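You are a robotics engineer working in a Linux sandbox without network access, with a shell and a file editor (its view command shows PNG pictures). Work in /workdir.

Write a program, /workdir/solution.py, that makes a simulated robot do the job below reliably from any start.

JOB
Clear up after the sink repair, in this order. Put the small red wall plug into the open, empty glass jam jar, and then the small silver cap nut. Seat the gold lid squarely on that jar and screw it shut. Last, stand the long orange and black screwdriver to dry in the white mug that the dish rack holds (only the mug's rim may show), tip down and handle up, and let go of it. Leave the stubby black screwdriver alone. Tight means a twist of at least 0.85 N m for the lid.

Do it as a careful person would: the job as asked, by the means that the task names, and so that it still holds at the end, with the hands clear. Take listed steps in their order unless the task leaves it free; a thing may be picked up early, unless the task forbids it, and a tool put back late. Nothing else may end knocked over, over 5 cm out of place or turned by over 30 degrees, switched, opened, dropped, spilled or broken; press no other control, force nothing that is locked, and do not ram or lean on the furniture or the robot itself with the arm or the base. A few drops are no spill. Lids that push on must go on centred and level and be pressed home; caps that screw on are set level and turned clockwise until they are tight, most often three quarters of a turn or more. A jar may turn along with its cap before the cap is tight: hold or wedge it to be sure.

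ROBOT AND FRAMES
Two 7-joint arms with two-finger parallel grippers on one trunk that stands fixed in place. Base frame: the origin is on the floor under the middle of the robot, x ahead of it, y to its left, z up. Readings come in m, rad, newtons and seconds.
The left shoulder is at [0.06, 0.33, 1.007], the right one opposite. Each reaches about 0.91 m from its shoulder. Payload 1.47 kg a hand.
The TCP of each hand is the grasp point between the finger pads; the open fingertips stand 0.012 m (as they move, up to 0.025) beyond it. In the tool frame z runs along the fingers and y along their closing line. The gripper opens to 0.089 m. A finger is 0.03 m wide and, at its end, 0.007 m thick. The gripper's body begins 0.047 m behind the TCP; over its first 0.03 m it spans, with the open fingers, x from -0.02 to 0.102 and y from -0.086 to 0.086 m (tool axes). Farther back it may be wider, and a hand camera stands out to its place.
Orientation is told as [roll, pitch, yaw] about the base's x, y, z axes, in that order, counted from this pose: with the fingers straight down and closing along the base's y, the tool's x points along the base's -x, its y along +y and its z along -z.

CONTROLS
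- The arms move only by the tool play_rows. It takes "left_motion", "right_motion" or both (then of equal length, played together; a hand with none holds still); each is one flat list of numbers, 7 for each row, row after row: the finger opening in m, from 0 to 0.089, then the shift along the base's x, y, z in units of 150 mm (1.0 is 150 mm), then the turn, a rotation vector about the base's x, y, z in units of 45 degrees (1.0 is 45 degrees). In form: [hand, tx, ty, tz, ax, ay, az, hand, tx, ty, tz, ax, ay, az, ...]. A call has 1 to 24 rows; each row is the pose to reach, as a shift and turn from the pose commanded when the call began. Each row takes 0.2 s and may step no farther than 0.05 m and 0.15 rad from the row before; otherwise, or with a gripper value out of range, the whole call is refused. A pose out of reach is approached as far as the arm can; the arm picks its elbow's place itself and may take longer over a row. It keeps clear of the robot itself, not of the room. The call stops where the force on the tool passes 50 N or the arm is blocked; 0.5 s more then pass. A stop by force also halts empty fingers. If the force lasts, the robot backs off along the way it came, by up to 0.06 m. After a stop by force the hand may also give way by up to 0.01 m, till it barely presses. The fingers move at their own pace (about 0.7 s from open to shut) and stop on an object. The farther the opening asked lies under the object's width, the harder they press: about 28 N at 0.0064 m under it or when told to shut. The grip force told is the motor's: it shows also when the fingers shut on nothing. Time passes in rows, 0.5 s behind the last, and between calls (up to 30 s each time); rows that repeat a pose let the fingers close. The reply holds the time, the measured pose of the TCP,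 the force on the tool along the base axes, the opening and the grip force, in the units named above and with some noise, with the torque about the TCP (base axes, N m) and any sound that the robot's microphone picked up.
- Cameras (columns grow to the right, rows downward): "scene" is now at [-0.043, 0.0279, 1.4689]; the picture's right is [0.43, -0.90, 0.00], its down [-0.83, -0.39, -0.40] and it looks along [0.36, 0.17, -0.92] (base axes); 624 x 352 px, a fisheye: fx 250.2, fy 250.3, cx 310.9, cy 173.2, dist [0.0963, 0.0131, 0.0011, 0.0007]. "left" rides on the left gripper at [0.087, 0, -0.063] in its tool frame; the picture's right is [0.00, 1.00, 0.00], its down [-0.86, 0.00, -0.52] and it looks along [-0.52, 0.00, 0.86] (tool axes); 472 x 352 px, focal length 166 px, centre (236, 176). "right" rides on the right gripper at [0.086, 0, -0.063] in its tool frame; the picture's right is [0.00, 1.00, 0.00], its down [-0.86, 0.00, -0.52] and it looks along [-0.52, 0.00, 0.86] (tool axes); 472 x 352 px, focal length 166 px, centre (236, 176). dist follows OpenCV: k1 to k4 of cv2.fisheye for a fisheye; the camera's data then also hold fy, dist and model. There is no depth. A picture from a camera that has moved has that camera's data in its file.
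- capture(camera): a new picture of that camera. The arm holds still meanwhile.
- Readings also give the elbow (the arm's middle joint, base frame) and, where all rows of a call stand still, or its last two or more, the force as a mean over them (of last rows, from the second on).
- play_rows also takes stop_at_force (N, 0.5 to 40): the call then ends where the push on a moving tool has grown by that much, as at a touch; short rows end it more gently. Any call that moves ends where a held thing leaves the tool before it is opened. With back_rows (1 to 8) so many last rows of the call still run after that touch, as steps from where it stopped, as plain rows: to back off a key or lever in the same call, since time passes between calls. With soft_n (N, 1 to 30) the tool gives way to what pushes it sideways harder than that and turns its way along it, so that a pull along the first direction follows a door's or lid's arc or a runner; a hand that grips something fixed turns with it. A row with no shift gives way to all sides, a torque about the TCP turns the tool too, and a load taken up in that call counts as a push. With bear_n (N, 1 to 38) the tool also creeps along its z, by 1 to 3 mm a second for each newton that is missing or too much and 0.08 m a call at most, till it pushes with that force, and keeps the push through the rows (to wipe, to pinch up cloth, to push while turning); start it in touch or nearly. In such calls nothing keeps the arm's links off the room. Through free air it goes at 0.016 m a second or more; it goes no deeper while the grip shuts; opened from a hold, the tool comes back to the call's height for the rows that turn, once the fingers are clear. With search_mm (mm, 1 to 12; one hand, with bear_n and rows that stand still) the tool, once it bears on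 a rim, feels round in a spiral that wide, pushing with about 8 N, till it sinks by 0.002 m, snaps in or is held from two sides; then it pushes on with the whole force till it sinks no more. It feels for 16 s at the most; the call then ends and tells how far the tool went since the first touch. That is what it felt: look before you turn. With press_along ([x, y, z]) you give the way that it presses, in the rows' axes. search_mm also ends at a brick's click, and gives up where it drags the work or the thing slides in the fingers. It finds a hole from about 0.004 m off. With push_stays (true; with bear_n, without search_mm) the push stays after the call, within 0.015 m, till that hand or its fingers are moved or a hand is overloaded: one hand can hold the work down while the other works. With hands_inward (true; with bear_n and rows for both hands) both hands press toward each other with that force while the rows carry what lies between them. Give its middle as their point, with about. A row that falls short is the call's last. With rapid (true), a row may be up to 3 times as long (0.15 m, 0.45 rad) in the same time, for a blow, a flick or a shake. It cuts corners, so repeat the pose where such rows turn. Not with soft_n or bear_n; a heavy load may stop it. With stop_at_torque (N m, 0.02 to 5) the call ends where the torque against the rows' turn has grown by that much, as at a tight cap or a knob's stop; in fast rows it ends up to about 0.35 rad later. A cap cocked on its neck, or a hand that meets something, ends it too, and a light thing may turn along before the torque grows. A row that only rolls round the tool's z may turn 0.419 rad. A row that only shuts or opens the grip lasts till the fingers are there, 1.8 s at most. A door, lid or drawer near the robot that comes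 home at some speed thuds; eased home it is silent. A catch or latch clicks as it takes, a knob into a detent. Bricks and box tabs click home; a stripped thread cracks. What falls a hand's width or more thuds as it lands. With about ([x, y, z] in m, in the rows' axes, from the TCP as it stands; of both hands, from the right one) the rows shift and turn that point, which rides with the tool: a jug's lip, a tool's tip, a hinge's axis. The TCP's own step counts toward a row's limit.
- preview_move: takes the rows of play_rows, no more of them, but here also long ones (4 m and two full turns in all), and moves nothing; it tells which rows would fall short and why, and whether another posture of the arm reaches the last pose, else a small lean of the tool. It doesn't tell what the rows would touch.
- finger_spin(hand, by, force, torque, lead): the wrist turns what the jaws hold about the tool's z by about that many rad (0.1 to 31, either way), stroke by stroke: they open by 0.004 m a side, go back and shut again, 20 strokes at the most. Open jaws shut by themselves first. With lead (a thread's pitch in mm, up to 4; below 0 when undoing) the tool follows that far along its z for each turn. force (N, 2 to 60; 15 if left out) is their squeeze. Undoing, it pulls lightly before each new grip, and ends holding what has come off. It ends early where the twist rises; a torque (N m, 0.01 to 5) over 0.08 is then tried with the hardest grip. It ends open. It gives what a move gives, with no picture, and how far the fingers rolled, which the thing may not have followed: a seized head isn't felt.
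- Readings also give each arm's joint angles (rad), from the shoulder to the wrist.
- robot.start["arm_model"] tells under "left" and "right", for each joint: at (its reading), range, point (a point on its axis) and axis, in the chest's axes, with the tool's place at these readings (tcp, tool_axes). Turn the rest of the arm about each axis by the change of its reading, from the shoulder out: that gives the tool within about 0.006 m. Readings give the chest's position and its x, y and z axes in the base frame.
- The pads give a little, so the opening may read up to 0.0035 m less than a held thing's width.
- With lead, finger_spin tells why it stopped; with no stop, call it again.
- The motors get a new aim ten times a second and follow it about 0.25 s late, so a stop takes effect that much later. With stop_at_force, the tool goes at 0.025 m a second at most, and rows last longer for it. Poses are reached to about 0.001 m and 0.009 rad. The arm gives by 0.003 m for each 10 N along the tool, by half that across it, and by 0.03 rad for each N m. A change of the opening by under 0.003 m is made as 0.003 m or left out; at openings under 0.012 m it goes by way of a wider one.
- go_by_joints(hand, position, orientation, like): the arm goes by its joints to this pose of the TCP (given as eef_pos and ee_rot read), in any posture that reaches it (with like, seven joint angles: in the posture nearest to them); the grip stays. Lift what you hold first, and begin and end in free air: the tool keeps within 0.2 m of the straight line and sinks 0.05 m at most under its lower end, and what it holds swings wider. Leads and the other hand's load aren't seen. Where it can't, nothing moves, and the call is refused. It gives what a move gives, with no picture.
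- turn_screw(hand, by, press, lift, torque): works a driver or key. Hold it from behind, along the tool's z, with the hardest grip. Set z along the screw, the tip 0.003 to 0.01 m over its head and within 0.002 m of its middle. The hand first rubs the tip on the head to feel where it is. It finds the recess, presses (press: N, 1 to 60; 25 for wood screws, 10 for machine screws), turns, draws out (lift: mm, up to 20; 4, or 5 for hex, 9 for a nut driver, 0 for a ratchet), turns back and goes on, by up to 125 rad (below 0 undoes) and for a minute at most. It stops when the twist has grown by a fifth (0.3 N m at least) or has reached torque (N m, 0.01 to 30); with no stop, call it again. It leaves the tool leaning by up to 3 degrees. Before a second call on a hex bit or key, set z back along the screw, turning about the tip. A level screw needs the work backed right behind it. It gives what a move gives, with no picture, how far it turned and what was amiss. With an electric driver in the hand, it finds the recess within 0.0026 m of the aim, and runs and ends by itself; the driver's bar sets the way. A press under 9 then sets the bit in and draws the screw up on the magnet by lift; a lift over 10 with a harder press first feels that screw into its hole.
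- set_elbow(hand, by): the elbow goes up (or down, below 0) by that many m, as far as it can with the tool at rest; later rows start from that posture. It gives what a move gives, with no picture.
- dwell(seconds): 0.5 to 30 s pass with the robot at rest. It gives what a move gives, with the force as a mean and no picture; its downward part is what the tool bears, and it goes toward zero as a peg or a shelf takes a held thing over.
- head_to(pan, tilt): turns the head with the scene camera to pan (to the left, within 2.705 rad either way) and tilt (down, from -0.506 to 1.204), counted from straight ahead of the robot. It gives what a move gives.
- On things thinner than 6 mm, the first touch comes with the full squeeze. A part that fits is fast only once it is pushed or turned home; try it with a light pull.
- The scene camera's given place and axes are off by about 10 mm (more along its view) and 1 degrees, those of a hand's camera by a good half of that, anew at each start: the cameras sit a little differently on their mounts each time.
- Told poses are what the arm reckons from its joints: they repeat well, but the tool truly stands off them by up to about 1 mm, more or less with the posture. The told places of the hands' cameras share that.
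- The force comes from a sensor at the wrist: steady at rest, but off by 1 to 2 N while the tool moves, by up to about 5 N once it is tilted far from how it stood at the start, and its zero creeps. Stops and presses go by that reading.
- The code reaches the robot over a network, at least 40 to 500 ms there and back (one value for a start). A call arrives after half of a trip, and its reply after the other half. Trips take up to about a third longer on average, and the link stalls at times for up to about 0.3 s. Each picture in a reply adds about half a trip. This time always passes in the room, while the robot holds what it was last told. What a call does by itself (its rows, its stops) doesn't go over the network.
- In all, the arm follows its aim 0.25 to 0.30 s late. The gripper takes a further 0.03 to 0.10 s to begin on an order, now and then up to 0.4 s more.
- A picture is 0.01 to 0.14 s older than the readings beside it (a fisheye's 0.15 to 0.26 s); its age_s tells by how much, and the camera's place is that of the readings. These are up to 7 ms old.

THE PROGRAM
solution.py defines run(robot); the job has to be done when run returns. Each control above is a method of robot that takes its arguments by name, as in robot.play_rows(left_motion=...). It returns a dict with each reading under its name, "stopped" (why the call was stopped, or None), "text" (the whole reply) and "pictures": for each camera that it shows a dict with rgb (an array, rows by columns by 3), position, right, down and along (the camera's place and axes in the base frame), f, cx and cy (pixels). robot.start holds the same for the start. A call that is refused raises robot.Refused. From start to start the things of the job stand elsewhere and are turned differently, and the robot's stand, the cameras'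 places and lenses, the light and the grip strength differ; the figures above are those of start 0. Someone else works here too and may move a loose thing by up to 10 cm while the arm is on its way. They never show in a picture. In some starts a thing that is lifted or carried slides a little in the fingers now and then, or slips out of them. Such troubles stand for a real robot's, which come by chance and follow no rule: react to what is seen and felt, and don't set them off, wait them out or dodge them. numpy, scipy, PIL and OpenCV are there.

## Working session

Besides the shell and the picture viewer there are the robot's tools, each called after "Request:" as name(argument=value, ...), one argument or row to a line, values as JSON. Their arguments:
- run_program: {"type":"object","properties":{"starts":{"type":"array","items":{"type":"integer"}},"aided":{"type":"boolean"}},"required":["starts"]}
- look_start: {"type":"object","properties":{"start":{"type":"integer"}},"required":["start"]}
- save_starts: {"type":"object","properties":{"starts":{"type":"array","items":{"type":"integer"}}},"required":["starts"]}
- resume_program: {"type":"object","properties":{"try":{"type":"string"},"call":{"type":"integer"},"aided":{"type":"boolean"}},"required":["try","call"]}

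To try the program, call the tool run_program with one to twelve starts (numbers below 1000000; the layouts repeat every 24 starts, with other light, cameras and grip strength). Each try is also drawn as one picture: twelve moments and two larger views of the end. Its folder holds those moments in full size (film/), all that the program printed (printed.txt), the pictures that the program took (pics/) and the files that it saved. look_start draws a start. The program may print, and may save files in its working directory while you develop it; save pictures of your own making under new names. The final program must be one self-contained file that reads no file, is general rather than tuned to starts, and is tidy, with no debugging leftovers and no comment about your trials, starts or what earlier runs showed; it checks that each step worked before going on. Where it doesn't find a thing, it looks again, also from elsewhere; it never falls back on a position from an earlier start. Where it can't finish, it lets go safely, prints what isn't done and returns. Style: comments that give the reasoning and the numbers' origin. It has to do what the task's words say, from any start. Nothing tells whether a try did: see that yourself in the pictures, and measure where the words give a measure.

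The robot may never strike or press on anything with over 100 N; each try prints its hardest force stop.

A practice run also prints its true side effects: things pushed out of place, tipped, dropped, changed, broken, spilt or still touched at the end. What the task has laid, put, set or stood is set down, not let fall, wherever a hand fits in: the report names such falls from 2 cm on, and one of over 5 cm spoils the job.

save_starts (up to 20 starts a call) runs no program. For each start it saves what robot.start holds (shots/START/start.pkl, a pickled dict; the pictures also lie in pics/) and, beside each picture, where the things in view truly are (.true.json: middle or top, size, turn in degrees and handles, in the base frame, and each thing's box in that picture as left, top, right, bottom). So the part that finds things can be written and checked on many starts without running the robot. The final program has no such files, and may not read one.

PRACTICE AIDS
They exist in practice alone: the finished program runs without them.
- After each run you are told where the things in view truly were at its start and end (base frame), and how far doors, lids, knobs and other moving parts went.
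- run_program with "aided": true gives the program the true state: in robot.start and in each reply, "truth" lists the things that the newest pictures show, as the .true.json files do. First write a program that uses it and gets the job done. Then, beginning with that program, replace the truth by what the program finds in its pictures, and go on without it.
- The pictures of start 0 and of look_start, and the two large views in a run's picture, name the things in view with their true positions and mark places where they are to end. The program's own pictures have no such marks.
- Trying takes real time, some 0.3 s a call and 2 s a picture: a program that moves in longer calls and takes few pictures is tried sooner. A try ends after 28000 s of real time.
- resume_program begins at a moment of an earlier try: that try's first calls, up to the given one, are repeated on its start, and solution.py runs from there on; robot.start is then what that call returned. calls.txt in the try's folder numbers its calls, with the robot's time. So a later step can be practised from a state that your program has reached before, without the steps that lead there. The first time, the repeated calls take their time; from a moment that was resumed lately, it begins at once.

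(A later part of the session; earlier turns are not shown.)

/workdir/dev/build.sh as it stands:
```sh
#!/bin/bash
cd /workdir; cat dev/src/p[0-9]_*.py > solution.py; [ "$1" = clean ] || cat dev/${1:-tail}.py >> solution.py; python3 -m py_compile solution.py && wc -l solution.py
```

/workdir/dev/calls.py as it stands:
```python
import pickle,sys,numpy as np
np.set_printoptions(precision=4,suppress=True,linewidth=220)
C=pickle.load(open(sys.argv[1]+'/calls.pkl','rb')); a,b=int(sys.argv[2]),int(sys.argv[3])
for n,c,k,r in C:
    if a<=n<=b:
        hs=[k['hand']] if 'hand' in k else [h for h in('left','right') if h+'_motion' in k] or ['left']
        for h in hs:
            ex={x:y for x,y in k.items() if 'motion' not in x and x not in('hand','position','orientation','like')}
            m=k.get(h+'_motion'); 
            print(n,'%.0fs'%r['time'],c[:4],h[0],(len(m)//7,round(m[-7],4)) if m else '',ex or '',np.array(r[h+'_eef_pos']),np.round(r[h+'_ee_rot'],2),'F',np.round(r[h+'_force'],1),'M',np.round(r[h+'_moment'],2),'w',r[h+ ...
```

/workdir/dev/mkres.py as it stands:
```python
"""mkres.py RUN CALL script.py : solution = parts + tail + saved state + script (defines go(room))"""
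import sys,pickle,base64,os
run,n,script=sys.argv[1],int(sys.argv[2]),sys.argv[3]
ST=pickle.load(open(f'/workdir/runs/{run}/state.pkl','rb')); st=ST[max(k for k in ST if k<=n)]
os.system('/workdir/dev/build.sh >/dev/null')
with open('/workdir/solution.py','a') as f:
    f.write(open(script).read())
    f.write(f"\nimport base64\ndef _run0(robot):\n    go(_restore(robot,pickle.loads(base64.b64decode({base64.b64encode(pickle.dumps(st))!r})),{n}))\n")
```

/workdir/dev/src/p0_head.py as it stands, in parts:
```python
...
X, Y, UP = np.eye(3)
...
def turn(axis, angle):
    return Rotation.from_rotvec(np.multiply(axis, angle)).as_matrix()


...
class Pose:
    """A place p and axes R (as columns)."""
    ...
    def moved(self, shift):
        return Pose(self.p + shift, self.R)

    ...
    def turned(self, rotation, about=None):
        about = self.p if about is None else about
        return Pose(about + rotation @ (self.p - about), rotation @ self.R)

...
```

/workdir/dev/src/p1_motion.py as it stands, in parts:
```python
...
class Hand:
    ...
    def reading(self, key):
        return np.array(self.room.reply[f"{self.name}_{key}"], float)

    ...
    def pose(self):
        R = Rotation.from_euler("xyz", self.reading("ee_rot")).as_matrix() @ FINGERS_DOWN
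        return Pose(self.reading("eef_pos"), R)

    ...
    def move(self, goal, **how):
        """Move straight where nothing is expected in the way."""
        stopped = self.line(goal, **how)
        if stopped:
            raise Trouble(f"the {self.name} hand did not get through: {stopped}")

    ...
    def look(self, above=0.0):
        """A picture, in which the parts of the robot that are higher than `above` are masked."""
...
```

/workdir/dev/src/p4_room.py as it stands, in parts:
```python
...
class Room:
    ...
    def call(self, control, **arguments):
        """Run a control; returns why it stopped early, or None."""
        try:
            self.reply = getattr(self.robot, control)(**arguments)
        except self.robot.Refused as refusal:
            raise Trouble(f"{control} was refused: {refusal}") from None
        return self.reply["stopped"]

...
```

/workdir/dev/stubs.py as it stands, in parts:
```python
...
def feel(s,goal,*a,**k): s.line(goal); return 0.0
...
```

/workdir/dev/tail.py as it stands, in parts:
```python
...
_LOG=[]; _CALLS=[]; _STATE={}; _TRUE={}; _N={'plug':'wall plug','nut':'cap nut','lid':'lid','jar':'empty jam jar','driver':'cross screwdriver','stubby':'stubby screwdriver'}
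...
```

```bash
cd /workdir; paste -sd' ' runs/017_start13/out.txt | sed 's/TAKEN/\nTAKEN/g; s/held driver//g; s/level//g; s/  */ /g; s/#[0-9]* //g' | cut -c1-900
```

```text
 play_rows stopped in row 6 (left hand): the held thing left the tool; the commanded pose is now the measured one [] TROUBLE the driver slipped out of the fingers t 388.4 true driver [0.543, 0.025, 0.945] -> [0.536, 0.032, 0.945] yaw -66.0 tilt 22 
TAKEN [ 0. -2. 0.] tilt 22 w 0.0337 low t 416.0 0.0337 23.5 [-0. -2. 1.] tilt 20 w 0.0337 t 417.3 0.0337 22.8 true l plug [0.598, -0.024, 0.938] -> [0.618, -0.019, 0.938] yaw 83.0 tilt 90 true am jar [0.609, -0.015, 0.979] -> [0.63, -0.009, 0.979] yaw 39.0 tilt 0 true ap nut [0.617, -0.023, 0.942] -> [0.637, -0.016, 0.942] yaw -39.0 tilt 0 [ 1. -1. 1.] tilt 20 w 0.0337 true lid [0.609, -0.015, 1.025] -> [0.63, -0.009, 1.025] yaw 43.0 tilt 0 t 418.9 0.0337 22.9 [-0. -2. 0.] tilt 20 w 0.0337 t 420.3 0.0337 23.1 [ 0. -3. 1.] tilt 19 w 0.0337 t 421.6 0.0337 23.3 [-0. -2. 0.] tilt 20 w 0.0337 t 423.2 0.0337 22.6 [ 1. -2. 1.] tilt 20 w 0.0337 t 424.7 0.0337 23.5 [ 1. -2. 1.] tilt 20 w 0.0337 t 426.4 0.0337 23.1 [ 1. -2. 1.] tilt 20 w 0.0337 t 427.8 0.0337 23.2 true driver [0.56, 0.047, 0.974] -> [0.541, -0.021, 0.945] yaw -61.0 tilt 22 
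TAKEN [ 2. -3. -1.] tilt 19 w 0.0337 low t 454.0 0.0337 23.6 [ 2. -3. -1.] tilt 19 w 0.0337 t 455.1 0.0337 23.5 [ 2. -3. -1.] tilt 19 w 0.0337 t 456.6 0.0337 23.7 [ 2. -3. -0.] tilt 19 w 0.0337 t 458.0 0.0337 23.8 [ 2. -2. 1.] tilt 16 w 0.0328 t 459.5 0.0328 23.1 [ 3. -2. -0.] tilt 17 w 0.0328 t 461.0 0.0328 22.4 [ 2. -3. 0.] tilt 17 w 0.0328 t 462.6 0.0328 22.5 [ 2. -2. -0.] tilt 16 w 0.0328 t 464.1 0.0328 22.3 [ 2. -3. 0.] tilt 17 w 0.0328 t 465.6 0.0328 23.0 true driver [0.565, -0.008, 0.974] -> [0.539, 0.06, 0.945] yaw -62.0 tilt 22 
TAKEN [ 3. -1. 0.] tilt 17 w 0.0328 low t 490.4 0.0328 22.9 [ 2. -2. -1.] tilt 17 w 0.0328 t 491.5 0.0328 22.1 true l plug [0.619, -0.018, 0.938] -> [0.632, -0.019, 0.938] yaw 57.0 tilt 89 true am jar [0.63, -0.009, 0.979] -> [0.641, -0.009, 0.979] yaw 45.0 tilt 1 true ap nut [0.637, -0.016, 0.942] -> [0.65, -0.015, 0.942] yaw -33.0 tilt 1 [ 3. -4. 6.] tilt 15 w 0.0328 true lid [0.63, -0.009, 1.025] -> [0.64, -0.009, 1.026] yaw 49.0 tilt 1 t 493.0 0.0328 22.3 [ 4. -4. 6.] tilt 15 w 0.0328 t 494.3 0.0328 22.2 true am jar [0.641, -0.009, 0.979] -> [0.641, -0.009, 0.98] yaw 45.0 tilt 3 [ 5. -2. 10.] tilt 15 w 0.032 true lid [0.64, -0.009, 1.026] -> [0.639, -0.009, 1.026] yaw 49.0 tilt 3 t 495.8 0.032 21.2 [ 5. -2. 9.] tilt 16 w 0.032 t 497.2 0.032 21.8 [ 5. -1. 9.] tilt 16 w 0.032 t 498.5 0.032 21.5 [ 4. -2. 10.] tilt 16 w 0.032 t 499.9 0.032 21.4 [ 5. -1. 10.] tilt 16 w 0.032 t 501.2 0.032
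TAKEN [ 0. -2. 0.] tilt 22 w 0.0337 low t 525.7 0.0337 23.8 [-1. -2. 0.] tilt 22 w 0.0337 t 526.9 0.0337 23.7 [ 1. -3. 2.] tilt 20 w 0.0337 t 528.2 0.0337 23.4 [ 0. -3. 2.] tilt 21 w 0.0337 t 529.6 0.0337 24.1 [ 0. -4. 4.] tilt 19 w 0.034 t 530.9 0.034 24.5 [ 1. -4. 4.] tilt 20 w 0.034 t 532.2 0.034 24.0 [ 1. -3. 5.] tilt 19 w 0.034 t 533.5 0.034 23.8 [ 1. -4. 5.] tilt 19 w 0.034 t 535.0 0.034 24.1 [ 1. -4. 6.] tilt 18 w 0.0337 t 536.4 0.0337 24.6 true driver [0.56, 0.072, 0.968] -> [0.54, 0.058, 0.945] yaw -62.0 tilt 22 
TAKEN [ 1. -3. 1.] tilt 23 w 0.0337 low t 561.4 0.0337 23.9 [-0. -2. -0.] tilt 23 w 0.0337 t 562.5 0.0337 23.6 [ 1. -3. 2.] tilt 21 w 0.034 t 563.8 0.034 24.1 [ 1. -3. 1.] tilt 23 w 0.034 t 565.1 0.034 24.1 [ 1. -3. 3.] tilt 21 w 0.034 t 566.4 0.034 23.9 [ 2. -3. 4.] tilt 22 w 0.034 t 567.8 0.034 24.3 [ 2. -3. 3.] tilt 20 w 0.034 t 569.1 0.034 24.1 [ 2. -3. 4.] tilt 21 w 0.034 t 570.6 0.034 24.1 [ 2. -4. 4.] tilt 20 w 0.034 t 571.9 0.034 23.9 true driver [0.561, 0.07, 0.971] -> [0.54, 0.058, 0.945] yaw -62.0 tilt 22 
TAKEN [ 1. -2. -1.] tilt 23 w 0.0337 low t 596.4 0.0337 23.9 [ 2. -2. -1.] tilt 23 w 0.0337 t 597.7 0.0337 24.6 [ 1. -2. 1.] tilt 23 w 0.034 t 599.2 0.034 24.1 [ 1. -3. 1.] tilt 23 w 0.034 t 600.4 0.034 24.0 [ 1. -2. 2.] tilt 22 w 0.034 t 601.7 0.034 23.9 [ 2. -2. 2.] tilt 22 w 0.034 t 603.2 0.034 24.0 [ 1. -3. 3.] tilt 22 w 0.034 t 604.5 0.034 23.8 [ 1. -4. 3.] tilt 22 w 0.034 t 605.7 0.034 24.1 [ 1. -4. 4.] tilt 22 w 0.034 t 607.0 0.034 23.8 cpu 15
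```

```bash
cd /workdir; python3 dev/calls.py runs/016_start3 77 83 | cut -c1-130; cat > dev/x2.py <<'E'
def go(room):
    hand=room.right; R=hand.pose.R
    def truth(n):
        hand.look(); return {t['name']:np.array(t['centre']) for t in _LOG[-1][3]}
    def still(**k):
        st=room.call('play_rows',right_motion=[0.0]*7*k.pop('n',4),**k); return np.r_[hand.reading('force'),hand.reading('moment')]
    T=truth(0); off=T['lid']-hand.pose.p; print('lid off',off)
    for d,search in (((0.004,0),0),((0,0.003),0),((-0.0025,0),0),((0,-0.002),0),((0.0015,0),0),((0.003,0.001),4),((-0.002,0.003),4),((0.0,0.001),0)):
        T=truth(0); jar=T['empty jam jar']; off=T['lid']-hand.pose.p
        seat=Pose(np.r_[jar[:2]+d,1.0255]-off,R)
        hand.move(seat.moved(0.02*UP)); hand.move(seat.moved(0.02*UP)); z0=still()
        late=hand.feel(seat,0.004); T=truth(0)
        f=still(bear_n=6,n=5)-z0
        print('d',d,'true',((T['lid']-T['empty jam jar'])[:2]*1000).round(0),'late %.4f'%late,'after press %.4f'%(hand.pose.p[2]-seat.p[2]),f.round(2),'contact',np.round([-f[4]/f[2],f[3]/f[2]],3))
        if search and hand.pose.p[2]-seat.p[2]>0.004:
            still(bear_n=8,search_mm=search); T=truth(0); print('  searched %.4f'%(hand.pose.p[2]-seat.p[2]),T['empty jam jar']-jar)
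        if hand.pose.p[2]-seat.p[2]<0.004:
            hand.move(hand.pose.moved(0.006*UP)); print('  pull',(still()-z0).round(2),truth(0)['empty jam jar'][2])
            hand.move(hand.pose.moved(-0.006*UP))
            hand.move(hand.pose.turned(turn(UP,0.4))); hand.move(hand.pose.moved(0.006*UP)); print('  undone pull',(still()-z0).round(2),truth(0)['empty jam jar'][2])
        hand.move(Pose(seat.p+0.02*UP,hand.pose.R)); hand.move(seat.moved(0.02*UP))
E
python3 dev/mkres.py 016_start3 79 dev/x2.py
```

```text
77 151s go_b r   [ 0.4833 -0.2672  1.1115] [ 0.   0.2 -2.1] F [-0.3 -0.4 -0.5] M [ 0.08 -0.06 -0.01] w 0.0643 27.9 
79 154s play r (3, 0.0)  [ 0.5053 -0.2289  1.0666] [-0.   0.2 -2.1] F [-0.1 -0.2 -0.4] M [ 0.04 -0.02 -0.01] w 0.0643 27.6 
80 155s play r (1, 0.0)  [ 0.5056 -0.2294  1.0667] [ 0.    0.19 -2.1 ] F [ 0.1 -0.1 -0.5] M [ 0.04  0.01 -0.01] w 0.0643 27.6 
81 156s play r (2, 0.0) {'stop_at_force': 3.0} [ 0.5051 -0.2287  1.0465] [ 0.   0.2 -2.1] F [-0.4 -0.5 -0.5] M [ 0.1  -0.06 -0.01]
82 158s play r (8, 0.0) {'stop_at_force': 3.0} [ 0.5051 -0.2287  1.0409] [ 0.    0.2  -2.09] F [ 0.4 -0.4 -0.2] M [ 0.07 -0.05  0.
83 160s play r (1, 0.0693)  [ 0.5051 -0.2287  1.0409] [ 0.    0.2  -2.09] F [ 0.  -0.3 -0.3] M [ 0.06 -0.01  0.  ] w 0.0696 0.1 
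```

Request:
resume_program(
  try="016_start3",
  call=79,
  aided=true,
)

```text
start 3: the program ran to its end; ended at 269 s after 117 calls; force stops 0; side effects: jam jar was pushed out of place; jam jar/cap is still touched; picture: runs/018_start3/film.png
truly, at the start (base frame, m): wall plug middle [0.49, -0.01, 0.935], turned -113.0 degrees; empty jam jar middle [0.507, -0.226, 0.979], turned -136.0 degrees; cap nut middle [0.683, -0.123, 0.938], turned -28.0 degrees; cross screwdriver middle [0.518, 0.112, 0.945], turned 122.0 degrees; stubby screwdriver middle [0.54, -0.31, 0.946], turned 0.0 degrees; lid middle [0.57, -0.04, 0.937], turned 0.0 degrees
truly, at the end (base frame, m): wall plug middle [0.519, -0.216, 0.958], turned 35.0 degrees; empty jam jar middle [0.506, -0.224, 1.0], turned -161.0 degrees; cap nut middle [0.511, -0.23, 0.962], turned 131.0 degrees; cross screwdriver middle [0.518, 0.112, 0.945], turned 122.0 degrees; lid middle [0.507, -0.224, 1.046], turned 0.0 degrees; stubby screwdriver middle [0.54, -0.31, 0.946], turned 0.0 degrees; dip bowl middle [0.755, -0.305, 0.96], turned 0.0 degrees; round table mat middle [0.775, -0.315, 0.931], turned 0.0 degrees; grey bowl middle [0.785, -0.503, 0.962], turned 0.0 degrees; frying pan middle [0.66, -0.1, 0.703], turned 60.0 degrees; nylon skimmer middle [0.935, -0.216, 1.091], turned -74.0 degrees; nylon ladle middle [0.937, -0.265, 1.114], turned -55.0 degrees; steel bowl middle [0.89, -0.02, 1.008], turned 0.0 degrees; nylon spoon middle [0.949, -0.271, 1.072], turned -54.0 degrees
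truly, parts that move: glass wall cupboard flap turns from 0 (shut) to 85 (open) degrees: 0 at the start, 0 to 0 on the way, 0 at the end
```

```bash
cd /workdir; grep -v "held lid" runs/018_start3/out.txt | cut -c1-260
```

```text
lid off [ 0.003  0.003 -0.016]
d (0.004, 0) true [4. 0.] late -0.0096 after press 0.0093 [ 0.   -0.9   6.9  -0.08  0.12  0.03] contact [-0.017 -0.012]
d (0, 0.003) true [0. 2.] late -0.0105 after press 0.0101 [-0.7  -0.6   6.5  -0.13 -0.13 -0.03] contact [ 0.02 -0.02]
d (-0.0025, 0) true [-2.  0.] late -0.0109 after press 0.0106 [ 0.2  -0.9   5.6  -0.01 -0.14 -0.02] contact [ 0.025 -0.002]
d (0, -0.002) true [ 0. -2.] late -0.0102 after press 0.0015 [-0.4  -0.1   0.1   0.01 -0.06  0.01] contact [0.6 0.1]
  pull [-0.2   0.1   0.2  -0.04 -0.04  0.  ] 0.979
#122 true l plug [0.514, -0.213, 0.938] -> [0.512, -0.213, 0.945] yaw 61.0 tilt 150
#122 true am jar [0.507, -0.226, 0.979] -> [0.505, -0.226, 0.986] yaw -135.0 tilt 1
#122 true ap nut [0.511, -0.229, 0.942] -> [0.51, -0.23, 0.949] yaw 156.0 tilt 1
  undone pull [-0.2   0.4  -1.7  -0.09 -0.03  0.  ] 0.986
#125 true l plug [0.512, -0.213, 0.945] -> [0.518, -0.218, 0.958] yaw 38.0 tilt 150
#125 true am jar [0.505, -0.226, 0.986] -> [0.506, -0.228, 0.999] yaw -158.0 tilt 1
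#125 true ap nut [0.51, -0.23, 0.949] -> [0.51, -0.233, 0.962] yaw 134.0 tilt 1
#131 true l plug [0.518, -0.218, 0.958] -> [0.518, -0.217, 0.938] yaw 38.0 tilt 150
#131 true am jar [0.506, -0.228, 0.999] -> [0.507, -0.227, 0.979] yaw -158.0 tilt 1
#131 true ap nut [0.51, -0.233, 0.962] -> [0.51, -0.232, 0.942] yaw 134.0 tilt 1
d (0.0015, 0) true [0. 0.] late -0.0005 after press 0.0004 [-0.9  -0.8   6.6  -0.13 -0.14 -0.03] contact [ 0.021 -0.02 ]
  pull [-0.3   0.2  -0.1  -0.03 -0.05 -0.02] 0.982
#140 true l plug [0.517, -0.217, 0.94] -> [0.513, -0.214, 0.94] yaw 58.0 tilt 151
#140 true am jar [0.507, -0.227, 0.982] -> [0.505, -0.227, 0.981] yaw -138.0 tilt 1
  undone pull [-0.3   0.    0.    0.   -0.05 -0.02] 0.981
#143 true l plug [0.513, -0.214, 0.94] -> [0.517, -0.22, 0.958] yaw 35.0 tilt 151
#143 true am jar [0.505, -0.227, 0.981] -> [0.506, -0.228, 0.999] yaw -161.0 tilt 1
#143 true ap nut [0.511, -0.23, 0.944] -> [0.509, -0.234, 0.962] yaw 131.0 tilt 1
#149 true l plug [0.517, -0.22, 0.958] -> [0.519, -0.22, 0.938] yaw 35.0 tilt 151
#149 true am jar [0.506, -0.228, 0.999] -> [0.508, -0.228, 0.98] yaw -161.0 tilt 1
#149 true ap nut [0.509, -0.234, 0.962] -> [0.511, -0.234, 0.943] yaw 131.0 tilt 1
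d (0.003, 0.001) true [1. 1.] late -0.0006 after press 0.0004 [-1.5  -1.    6.7  -0.03  0.03  0.01] contact [-0.004 -0.004]
  pull [ 0.3   0.2   0.   -0.02  0.05  0.01] 0.982
#158 true l plug [0.519, -0.218, 0.94] -> [0.515, -0.214, 0.94] yaw 58.0 tilt 150
#158 true am jar [0.508, -0.227, 0.982] -> [0.507, -0.226, 0.982] yaw -139.0 tilt 1
#158 true ap nut [0.511, -0.233, 0.945] -> [0.514, -0.23, 0.945] yaw 153.0 tilt 1
  undone pull [ 0.6  -0.1   0.3   0.01  0.08  0.02] 0.982
#161 true l plug [0.515, -0.214, 0.94] -> [0.521, -0.22, 0.958] yaw 35.0 tilt 151
#161 true am jar [0.507, -0.226, 0.982] -> [0.508, -0.228, 0.999] yaw -161.0 tilt 1
#161 true ap nut [0.514, -0.23, 0.945] -> [0.512, -0.234, 0.962] yaw 131.0 tilt 1
#167 true l plug [0.521, -0.22, 0.958] -> [0.517, -0.216, 0.938] yaw 35.0 tilt 151
#167 true am jar [0.508, -0.228, 0.999] -> [0.505, -0.225, 0.979] yaw -161.0 tilt 1
#167 true ap nut [0.512, -0.234, 0.962] -> [0.509, -0.23, 0.942] yaw 131.0 tilt 1
d (-0.002, 0.003) true [1. 0.] late 0.0004 after press -0.0002 [-2.   -0.6   5.8  -0.06 -0.07 -0.02] contact [ 0.012 -0.01 ]
  pull [-0.5   0.1  -0.6   0.   -0.08 -0.01] 0.982
#176 true l plug [0.517, -0.215, 0.941] -> [0.512, -0.212, 0.941] yaw 58.0 tilt 151
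#176 true am jar [0.505, -0.224, 0.982] -> [0.504, -0.225, 0.982] yaw -138.0 tilt 1
  undone pull [-0.7   0.3  -0.9  -0.01 -0.11 -0.02] 0.982
#179 true l plug [0.512, -0.212, 0.941] -> [0.518, -0.217, 0.959] yaw 35.0 tilt 151
#179 true am jar [0.504, -0.225, 0.982] -> [0.506, -0.226, 1.0] yaw -161.0 tilt 1
#179 true ap nut [0.51, -0.228, 0.945] -> [0.51, -0.232, 0.963] yaw 131.0 tilt 1
#185 true l plug [0.518, -0.217, 0.959] -> [0.519, -0.217, 0.938] yaw 36.0 tilt 151
#185 true am jar [0.506, -0.226, 1.0] -> [0.506, -0.225, 0.979] yaw -161.0 tilt 1
#185 true ap nut [0.51, -0.232, 0.963] -> [0.511, -0.231, 0.942] yaw 131.0 tilt 1
d (0.0, 0.001) true [1. 0.] late 0.0001 after press -0.0001 [-1.1  -0.8   5.3  -0.01 -0.14 -0.02] contact [ 0.026 -0.002]
  pull [-0.2   0.    0.5  -0.01 -0.02  0.  ] 0.982
#194 true l plug [0.518, -0.217, 0.94] -> [0.514, -0.211, 0.941] yaw 59.0 tilt 151
#194 true am jar [0.506, -0.225, 0.982] -> [0.505, -0.224, 0.982] yaw -138.0 tilt 1
#194 true ap nut [0.511, -0.231, 0.945] -> [0.512, -0.227, 0.945] yaw 154.0 tilt 1
  undone pull [-0.3  -0.4   0.1   0.05 -0.04 -0.01] 0.982
cpu 2
```

```bash
cd /workdir/dev; wc -l src/*.py; cat build.sh; cat src/p0_head.py src/p1_motion.py
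```

```text
  102 src/p0_head.py
  331 src/p1_motion.py
  160 src/p2_view.py
  143 src/p3_find.py
  204 src/p4_room.py
  344 src/p5_job.py
 1284 total
#!/bin/bash
cd /workdir; cat dev/src/p[0-9]_*.py > solution.py; [ "$1" = clean ] || cat dev/${1:-tail}.py >> solution.py; python3 -m py_compile solution.py && wc -l solution.py
"""Clear up after the sink repair.

The wall plug and then the cap nut go into the jam jar, the lid is screwed on while
the other hand holds the jar, and the long screwdriver is stood in the rack's mug.

Everything is found with the two hand cameras, which are first calibrated on the
counter's wood grain. Each grasp and each move is chosen against a rough solid model
of the robot, the furniture and the things seen. Units are m, rad and N; places are in
the base frame unless they are called local (tool frame).
"""
import itertools
from collections import namedtuple

import cv2
import numpy as np
from scipy.optimize import least_squares
from scipy.spatial.transform import Rotation

X, Y, UP = np.eye(3)
FINGERS_DOWN = np.diag([-1.0, 1.0, -1.0])   # tool axes at roll = pitch = yaw = 0
WIDE_OPEN = 0.089
COUNTER_GUESS = 0.93    # a usual counter height; the calibration starts from it


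class Trouble(Exception):
    """A step did not work out; the message says what was seen or felt."""


# ---------------------------------------------------------------- geometry

def turn(axis, angle):
    return Rotation.from_rotvec(np.multiply(axis, angle)).as_matrix()


def unit(vectors):
    return vectors / np.linalg.norm(vectors, axis=-1, keepdims=True)


def heading(angle):
    return np.array([np.cos(angle), np.sin(angle), 0.0])


def bearing(vector):
    return np.arctan2(vector[1], vector[0])


def apart(a, b):
    """Level distance between two places."""
    return np.hypot(a[0] - b[0], a[1] - b[1])


def downward(yaw, pitch=0.0, roll=0.0):
    """Tool axes with the camera looking toward yaw; pitch swings the fingers that way."""
    return turn(UP, yaw) @ turn(Y, -pitch) @ turn(X, roll) @ FINGERS_DOWN


def level(yaw, dip=0.0):
    """Tool axes with the fingers toward yaw, dip under the level, and the camera on top."""
    return downward(yaw + np.pi, dip - np.pi / 2)


class Pose:
    """A place p and axes R (as columns)."""

    def __init__(self, p, R):
        self.p, self.R = np.array(p, float), np.array(R, float)

    def moved(self, shift):
        return Pose(self.p + shift, self.R)

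    def backed(self, length):
        return self.moved(-length * self.R[:, 2])

    def turned(self, rotation, about=None):
        about = self.p if about is None else about
        return Pose(about + rotation @ (self.p - about), rotation @ self.R)

    def to_base(self, local):
        return self.p + np.asarray(local) @ self.R.T

    def to_local(self, points):
        return (np.asarray(points) - self.p) @ self.R

    def step_to(self, other):
        """The shift and the rotation vector that lead to another pose."""
        return other.p - self.p, Rotation.from_matrix(other.R @ self.R.T).as_rotvec()


class Solid(namedtuple("Solid", "x y bottom top radius half_x half_y yaw", defaults=(0, 0, 0))):
    """An upright prism on a rounded rectangle: a box, a cylinder or a lying rod."""

    @classmethod
    def box(cls, x0, x1, y0, y1, bottom, top):
        return cls((x0 + x1) / 2, (y0 + y1) / 2, bottom, top, 0, (x1 - x0) / 2, (y1 - y0) / 2)

    def distance(self, points):
        local = np.abs((points - [self.x, self.y, 0]) @ turn(UP, self.yaw))
        side = np.hypot(np.maximum(local[..., 0] - self.half_x, 0),
                        np.maximum(local[..., 1] - self.half_y, 0)) - self.radius
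        height = np.maximum(self.bottom - points[..., 2], points[..., 2] - self.top)
        return np.hypot(np.maximum(side, 0), np.maximum(height, 0))


# ---------------------------------------------------------------- the robot's shape

def finger_reach(opening):
    """How far the fingertips stand beyond the TCP.

    Each finger rides on a 55 mm link: 12 mm when open, 25 mm when nearly shut.
    """
    return np.sqrt(0.055 ** 2 - (opening / 2 - 0.009) ** 2) - 0.030


def hand_balls(opening):
    """Balls (local x, y, z, radius) that cover the gripper; the pads' 12 come first."""
    tip, face = finger_reach(opening), opening / 2
    sides = (-1, 1)
    balls = [(x, s * (face + 0.004), tip - back, 0.004)
             for s in sides for x in (-0.011, 0.011) for back in (0.004, 0.016, 0.028)]
    # A finger thickens toward its joint, 26 mm outside the pad and 61 mm behind the tip.
    # The knuckle bulges to the stated 86 mm when open and swings in as the fingers shut.
    knuckle = 0.045 + 0.35 * opening
    for s, x in itertools.product(sides, (-0.006, 0.006)):
        balls += [(x, s * (face + 0.008), tip - 0.040, 0.009),
                  (x, s * (face + 0.016), tip - 0.051, 0.009),
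                  (x, s * (face + 0.026), tip - 0.061, 0.010),
                  (x, s * knuckle, tip - 0.076, 0.011),
                  (x, s * (knuckle - 0.018), -0.075, 0.014)]
    balls += [(0, y, -0.067, 0.021) for y in (-0.03, -0.01, 0.01, 0.03)]
    balls += [(0, y, z, 0.036) for y in (-0.018, 0.018) for z in (-0.098, -0.125)]
    # The camera: a 30 mm box on a stalk.
    balls += [(0.087 + x, y, -0.062 + z, 0.013)
              for x, y, z in itertools.product((-0.006, 0.006), repeat=3)]
    balls += [(0.045, 0, -0.1, 0.012), (0.065, 0, -0.082, 0.012)]
    return np.array(balls)


PADS = 12


class Arm:
    """Kinematics of one arm, for many postures at once, from the robot's own model."""

    def __init__(self, model, chest):
        self.at = np.array(model["at"])
        self.low, self.high = np.array(model["range"]).T
        self.points = chest.to_base(model["point"])
        self.axes = np.array(model["axis"]) @ chest.R.T
        self.axes /= np.linalg.norm(self.axes, axis=1)[:, None]
        tool_axes = Rotation.from_matrix(chest.R @ np.array(model["tool_axes"]).T).as_matrix()
        self.tool = Pose(chest.to_base(model["tcp"]), tool_axes)
        shoulder, _, _, elbow, wrist, _, flange = self.points
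        forearm = self.axes[4] * (self.axes[4] @ (wrist - elbow))
        # (link, centre, radius): upper arm, elbow, forearm, the wrist's housing, the flange.
        balls = [(2, shoulder + f * (elbow - shoulder), 0.07) for f in (0, 0.33, 0.66, 1)]
        balls += [(3, wrist - f * forearm, 0.05) for f in (0.9, 0.7, 0.5)]
        balls += [(4, wrist - f * forearm + s * self.axes[5], 0.045)
                  for f in (0.3, 0.15, 0) for s in (-0.04, 0.04)]
        balls += [(5, flange - back * self.tool.R[:, 2], 0.043) for back in (0, 0.04, 0.08, 0.11)]
        self.ball_links, self.ball_centres, self.ball_radii = map(np.array, zip(*balls))

    def links(self, q):
        """Rotation and shift of each link since the model's readings."""
        joints = Rotation.from_rotvec(((q - self.at)[..., None] * self.axes).reshape(-1, 3))
        joints = joints.as_matrix().reshape(len(q), 7, 3, 3)
        R, t, rotations, shifts = np.eye(3), 0.0, [], []
        for i, point in enumerate(self.points):
            after = R @ joints[:, i]
            R, t = after, t + R @ point - after @ point
            rotations.append(R)
            shifts.append(t)
        return np.stack(rotations, 1), np.stack(shifts, 1)

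    def forward(self, q):
        """TCP places, tool axes and Jacobians (a turn counts as its sweep at 0.3 m)."""
        R, t = self.links(q)
        tcp = R[:, 6] @ self.tool.p + t[:, 6]
        axes = np.einsum("nkij,kj->nki", R, self.axes)
        levers = tcp[:, None] - np.einsum("nkij,kj->nki", R, self.points) - t
        jacobian = np.concatenate([np.cross(axes, levers), 0.3 * axes], 2).transpose(0, 2, 1)
        return tcp, R[:, 6] @ self.tool.R, jacobian

    def pose_at(self, q):
        tcp, axes, _ = self.forward(q[None])
        return Pose(tcp[0], axes[0])

    def solve(self, goals, seeds, steps=12, easing=0):
        """Damped least squares from each seed to its goal: the postures, and which got there.

        In the first `easing` steps the spare joint is used to get away from the joints' ends.
        """
        places, axes = np.array([g.p for g in goals]), np.array([g.R for g in goals])
        q = np.array(seeds, float)
        for k in range(easing + steps):
            tcp, R, J = self.forward(q)
            miss = np.c_[places - tcp,
                         0.3 * Rotation.from_matrix(axes @ R.transpose(0, 2, 1)).as_rotvec()]
            ease = (np.clip(q, self.low + 0.55, self.high - 0.55) - q)[..., None] * (k < easing)
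            Jt = J.transpose(0, 2, 1)
            step = ease + Jt @ np.linalg.solve(J @ Jt + 2e-4 * np.eye(6), miss[..., None] - J @ ease)
            q += step[..., 0] * 0.4 / np.maximum(np.abs(step).max(1), 0.4)
            if k < easing:
                q[:, ::2] = (q[:, ::2] + np.pi) % (2 * np.pi) - np.pi
        return q, np.linalg.norm(miss, axis=1) < 5e-4

    def seeds(self, goal):
        """Elbow-up postures facing the goal, with the three rolling joints spread out."""
        home = self.pose_at(np.zeros(7)).p - self.points[0]
        swing = (bearing(goal.p - self.points[0]) - bearing(home)) * self.axes[0, 2]
        return [(swing - 0.8 * q3, 0, q3, 1.7, q5, 1.2, q7) for q3, q5, q7 in
                itertools.product((-1.2, -0.6, 0, 0.6, 1.2), (-2.2, 0, 2.2), (-2, 0, 2))]

    def strain(self, q):
        """0 for an easy posture, growing near a joint's end or a stretched arm; inf past them."""
        room = np.minimum(q - self.low, self.high - q).min(1)
        agility = np.linalg.svd(self.forward(q)[2], compute_uv=False)[:, -1]
        strain = (3 * np.maximum(0.4 - room, 0) + 20 * np.maximum(0.09 - agility, 0)
                  + 0.25 * np.abs(q[:, 2]) + 0.15 * np.abs(q[:, 4]))
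        # The elbow stays up and in front, and bent: at 0.5 rad the arm is about straight.
        usual = (q[:, 1] > -1.3) & (np.abs(q[:, 2]) < 2) & (q[:, 3] > 0.5)
        return np.where((room > 0.1) & usual, strain, np.inf)

    def balls(self, q, carried):
        """Centres and radii of the hand's balls (local, as given) and the arm's."""
        R, t = self.links(q)
        links = np.r_[np.full(len(carried), 6), self.ball_links]
        centres = np.r_[self.tool.to_base(carried[:, :3]), self.ball_centres]
        return (np.einsum("nkij,kj->nki", R[:, links], centres) + t[:, links],
                np.r_[carried[:, 3], self.ball_radii])


# ---------------------------------------------------------------- moving a hand

Plan = namedtuple("Plan", "cost poses posture option")
Load = namedtuple("Load", "name pose width")    # a held thing, with its local pose


class Hand:
    """One arm with its gripper. `room` has the robot, the latest reply and the solids."""

    def __init__(self, room, name):
        self.room, self.name, self.other = room, name, None
        start = room.robot.start
        self.arm = Arm(start["arm_model"][name],
                       Pose(start["chest position"], np.transpose(start["chest axes"])))
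        self.asked = min(self.width, WIDE_OPEN)
        self.mount = np.zeros(6)    # the camera's mounting error
        self.load = None

    def reading(self, key):
        return np.array(self.room.reply[f"{self.name}_{key}"], float)

    @property
    def pose(self):
        R = Rotation.from_euler("xyz", self.reading("ee_rot")).as_matrix() @ FINGERS_DOWN
        return Pose(self.reading("eef_pos"), R)

    @property
    def posture(self):
        return self.reading("joint angles")

    @property
    def width(self):
        return float(np.clip(self.reading("grip_width"), 0, WIDE_OPEN))

    def shape(self, opening=None, loaded=True):
        """The local balls of the gripper and of what it holds."""
        balls = [hand_balls(self.width if opening is None else opening)]
        for first, last, radius, _ in SHAPES[self.load.name] if self.load and loaded else []:
            centres = self.load.pose.to_base(strip(first, last, 0)[::3])
            balls.append(np.c_[centres, np.full(len(centres), radius)])
        return np.concatenate(balls)

    def carrying(self, pose):
        """The hand's pose that gives its load this pose."""
        R = pose.R @ self.load.pose.R.T
        return Pose(pose.p - R @ self.load.pose.p, R)

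    def clearance(self, q, shape, ignore=(), touching=False):
        """The least gap, in each posture, to the room's solids and to the other arm.

        With `touching` the pads are meant to come down to the counter.
        """
        centres, radii = self.arm.balls(q, shape)
        gaps = self.room.gaps(centres, ignore) - radii
        over = self.room.counter().distance(centres) - radii
        if touching:
            over[:, :PADS] = np.inf
        others, other_radii = self.other.arm.balls(self.other.posture[None], self.other.shape())
        between = np.linalg.norm(centres[:, :, None] - others[0], axis=3) - other_radii
        return np.minimum(np.minimum(gaps, over), between.min(2) - radii).min(1)

    def plan(self, options, opening=None, ignore=(), least=0.005, touching=False):
        """The best of the options (cost, poses, ...), or None.

        The arm goes to an option's first pose by its joints and through the others in
        straight lines. Tight gaps, strained joints and a long way add to the cost. With
        `touching` the pads and the load are meant to meet something.
        """
        shape, best = self.shape(opening, loaded=not touching), None
        options = sorted(options, key=lambda option: option[0])
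        # The hand's own gap needs no posture, so it weeds out options cheaply.
        options = [option for option in options if min(
            (self.room.gaps(pose.to_base(shape[:, :3]), ignore) - shape[:, 3]).min()
            for pose in option[1]) > least]
        for first in range(0, len(options), 12):
            if best and best.cost <= options[first][0]:
                break
            tries = [(option, seed) for option in options[first:first + 12]
                     for seed in self.arm.seeds(option[1][0]) + [self.posture]]
            q, good = self.arm.solve([option[1][0] for option, _ in tries],
                                     [seed for _, seed in tries], easing=35)
            good &= np.isfinite(self.arm.strain(q))
            kept, q = [option for (option, _), ok in zip(tries, good) if ok], q[good]
            if not kept:
                continue
            onward, strain, gap = q, np.zeros(len(q)), np.full(len(q), np.inf)
            for k in range(len(kept[0][1])):
                onward, good = self.arm.solve([option[1][k] for option in kept], onward)
                strain = np.maximum(strain, np.where(good, self.arm.strain(onward), np.inf))
                gap = np.minimum(gap, self.clearance(onward, shape, ignore, touching))
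            cost = (np.array([option[0] for option in kept]) + strain
                    + np.where(gap > least, 50 * np.maximum(0.025 - gap, 0), np.inf)
                    + np.abs(q - self.posture) @ ([0.06] * 6 + [0.03]))
            i = np.argmin(cost)
            if cost[i] < (best.cost if best else np.inf):
                best = Plan(cost[i], kept[i][1], q[i], kept[i])
        return best

    def way_is_clear(self, q0, q1, least):
        """Whether the joints can go straight from q0 to q1, as go_by_joints takes them."""
        q = np.linspace(q0, q1, int(np.abs(q1 - q0).max() / 0.04) + 3)
        tcp = self.arm.forward(q)[0]
        # go_by_joints refuses a way that strays 0.2 m from the line or sinks by 0.05 m.
        strays = np.linalg.norm(tcp - np.linspace(tcp[0], tcp[-1], len(q)), axis=1).max()
        sinks = min(tcp[0, 2], tcp[-1, 2]) - tcp[:, 2].min()
        if strays > 0.16 or sinks > 0.035:
            return False
        gap = self.clearance(q, self.shape())
        # The ends may be tighter than the way between them.
        travelled = np.abs(q - q0).max(1)
        allowed = np.minimum(gap[0] + 0.02 * travelled, gap[-1] + 0.02 * travelled[::-1])
        return bool(np.all(gap >= np.minimum(least, allowed - 0.003)))

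    def route(self, goal):
        """Postures to pass on the way to the goal posture: none if it can be done."""
        here, rng = self.posture, np.random.default_rng(0)
        for least in (0.025, 0.012):
            if self.way_is_clear(here, goal, least):
                return []
            for stops, spread in ((1, 0.15), (1, 0.4), (2, 0.15), (2, 0.4), (3, 0.3), (2, 0.8)):
                line = np.linspace(here, goal, stops + 2)[1:-1]
                bends = rng.normal(0, spread, (60, 1, 7))
                for bend in sorted(bends, key=np.linalg.norm):
                    way = [here, *(line + bend), goal]
                    if (np.isfinite(self.arm.strain(line + bend)).all()
                            and self.clearance(line + bend, self.shape()).min() > least + 0.02
                            and all(self.way_is_clear(a, b, least) for a, b in zip(way, way[1:]))):
                        return way[1:-1]
        raise Trouble(f"no clear way for the {self.name} arm")

    def follow(self, plan):
        """Go to a plan's first pose."""
        if plan is None:
            raise Trouble(f"the {self.name} hand has no room or reach for its next pose")
        legs = [(self.arm.pose_at(q), q) for q in self.route(plan.posture)]
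        for pose, q in legs + [(plan.poses[0], plan.posture)]:
            angles = Rotation.from_matrix(pose.R @ FINGERS_DOWN).as_euler("xyz")
            stopped = self.room.call("go_by_joints", hand=self.name, position=pose.p.tolist(),
                                     orientation=angles.tolist(), like=q.tolist())
            self.check_load()
            if stopped:
                raise Trouble(f"the {self.name} arm was stopped: {stopped}")

    def go(self, pose):
        self.follow(self.plan([(0, [pose])], least=0.012))

    def line(self, goal, step=0.03, swing=0.12, hold=0, **stops):
        """Move straight, by at most `step` and `swing` a row. Returns why it stopped early."""
        while True:
            shift, twist = self.pose.step_to(goal)
            count = int(max(np.linalg.norm(shift) / step, np.linalg.norm(twist) / swing)) + 1
            parts = [k / count for k in range(1, min(count, 24 - hold) + 1)]
            rows = [[self.asked, *(part * shift / 0.15), *(part * twist / (np.pi / 4))]
                    for part in parts + parts[-1:] * hold]
            stopped = self.room.call(
                "play_rows", **{f"{self.name}_motion": np.ravel(rows).tolist()}, **stops)
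            self.check_load()
            if "out of reach" in self.room.reply["text"]:
                return stopped or "out of reach"
            if stopped or parts[-1] == 1:
                return stopped

    def move(self, goal, **how):
        """Move straight where nothing is expected in the way."""
        stopped = self.line(goal, **how)
        if stopped:
            raise Trouble(f"the {self.name} hand did not get through: {stopped}")

    def feel(self, goal, beyond=0.008, force=3.0):
        """Come up to a pose at which a touch is due. Returns how much later it came, or None.

        A stop acts 0.25 s late, so the last 6 mm and what lies beyond go at 7 mm a second.
        """
        way = goal.p - self.pose.p
        length = np.linalg.norm(way)
        way /= length
        touched = length > 0.008 and self.line(goal.moved(-0.006 * way), 0.01, stop_at_force=force)
        touched = touched or self.line(goal.moved(beyond * way), 0.0014, stop_at_force=force)
        return (self.pose.p - goal.p) @ way if touched and touched != "out of reach" else None

    def check_load(self):
        """Fingers that have closed further than on the thing have lost it."""
        if self.load and self.width < 0.6 * self.load.width:
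            name, self.load = self.load.name, None
            self.room.loose.add(name)
            raise Trouble(f"the {name} slipped out of the fingers")

    def grip(self, opening):
        """Set the fingers; a single row lasts until they are there."""
        self.asked = float(np.clip(opening, 0, WIDE_OPEN))
        self.room.call("play_rows", **{f"{self.name}_motion": [self.asked] + [0.0] * 6})
        return self.width

    def look(self, above=0.0):
        """A picture, in which the parts of the robot that are higher than `above` are masked."""
        picture = self.room.robot.capture(camera=self.name)["pictures"][self.name]
        own = self.shape(loaded=False)
        others, other_radii = self.other.arm.balls(self.other.posture[None], self.other.shape())
        centres, radii = np.r_[self.pose.to_base(own[:, :3]), others[0]], np.r_[own[:, 3], other_radii]
        high = centres[:, 2] > above
        return View(picture, self.mount, self.room.top, (centres[high], radii[high]))
```

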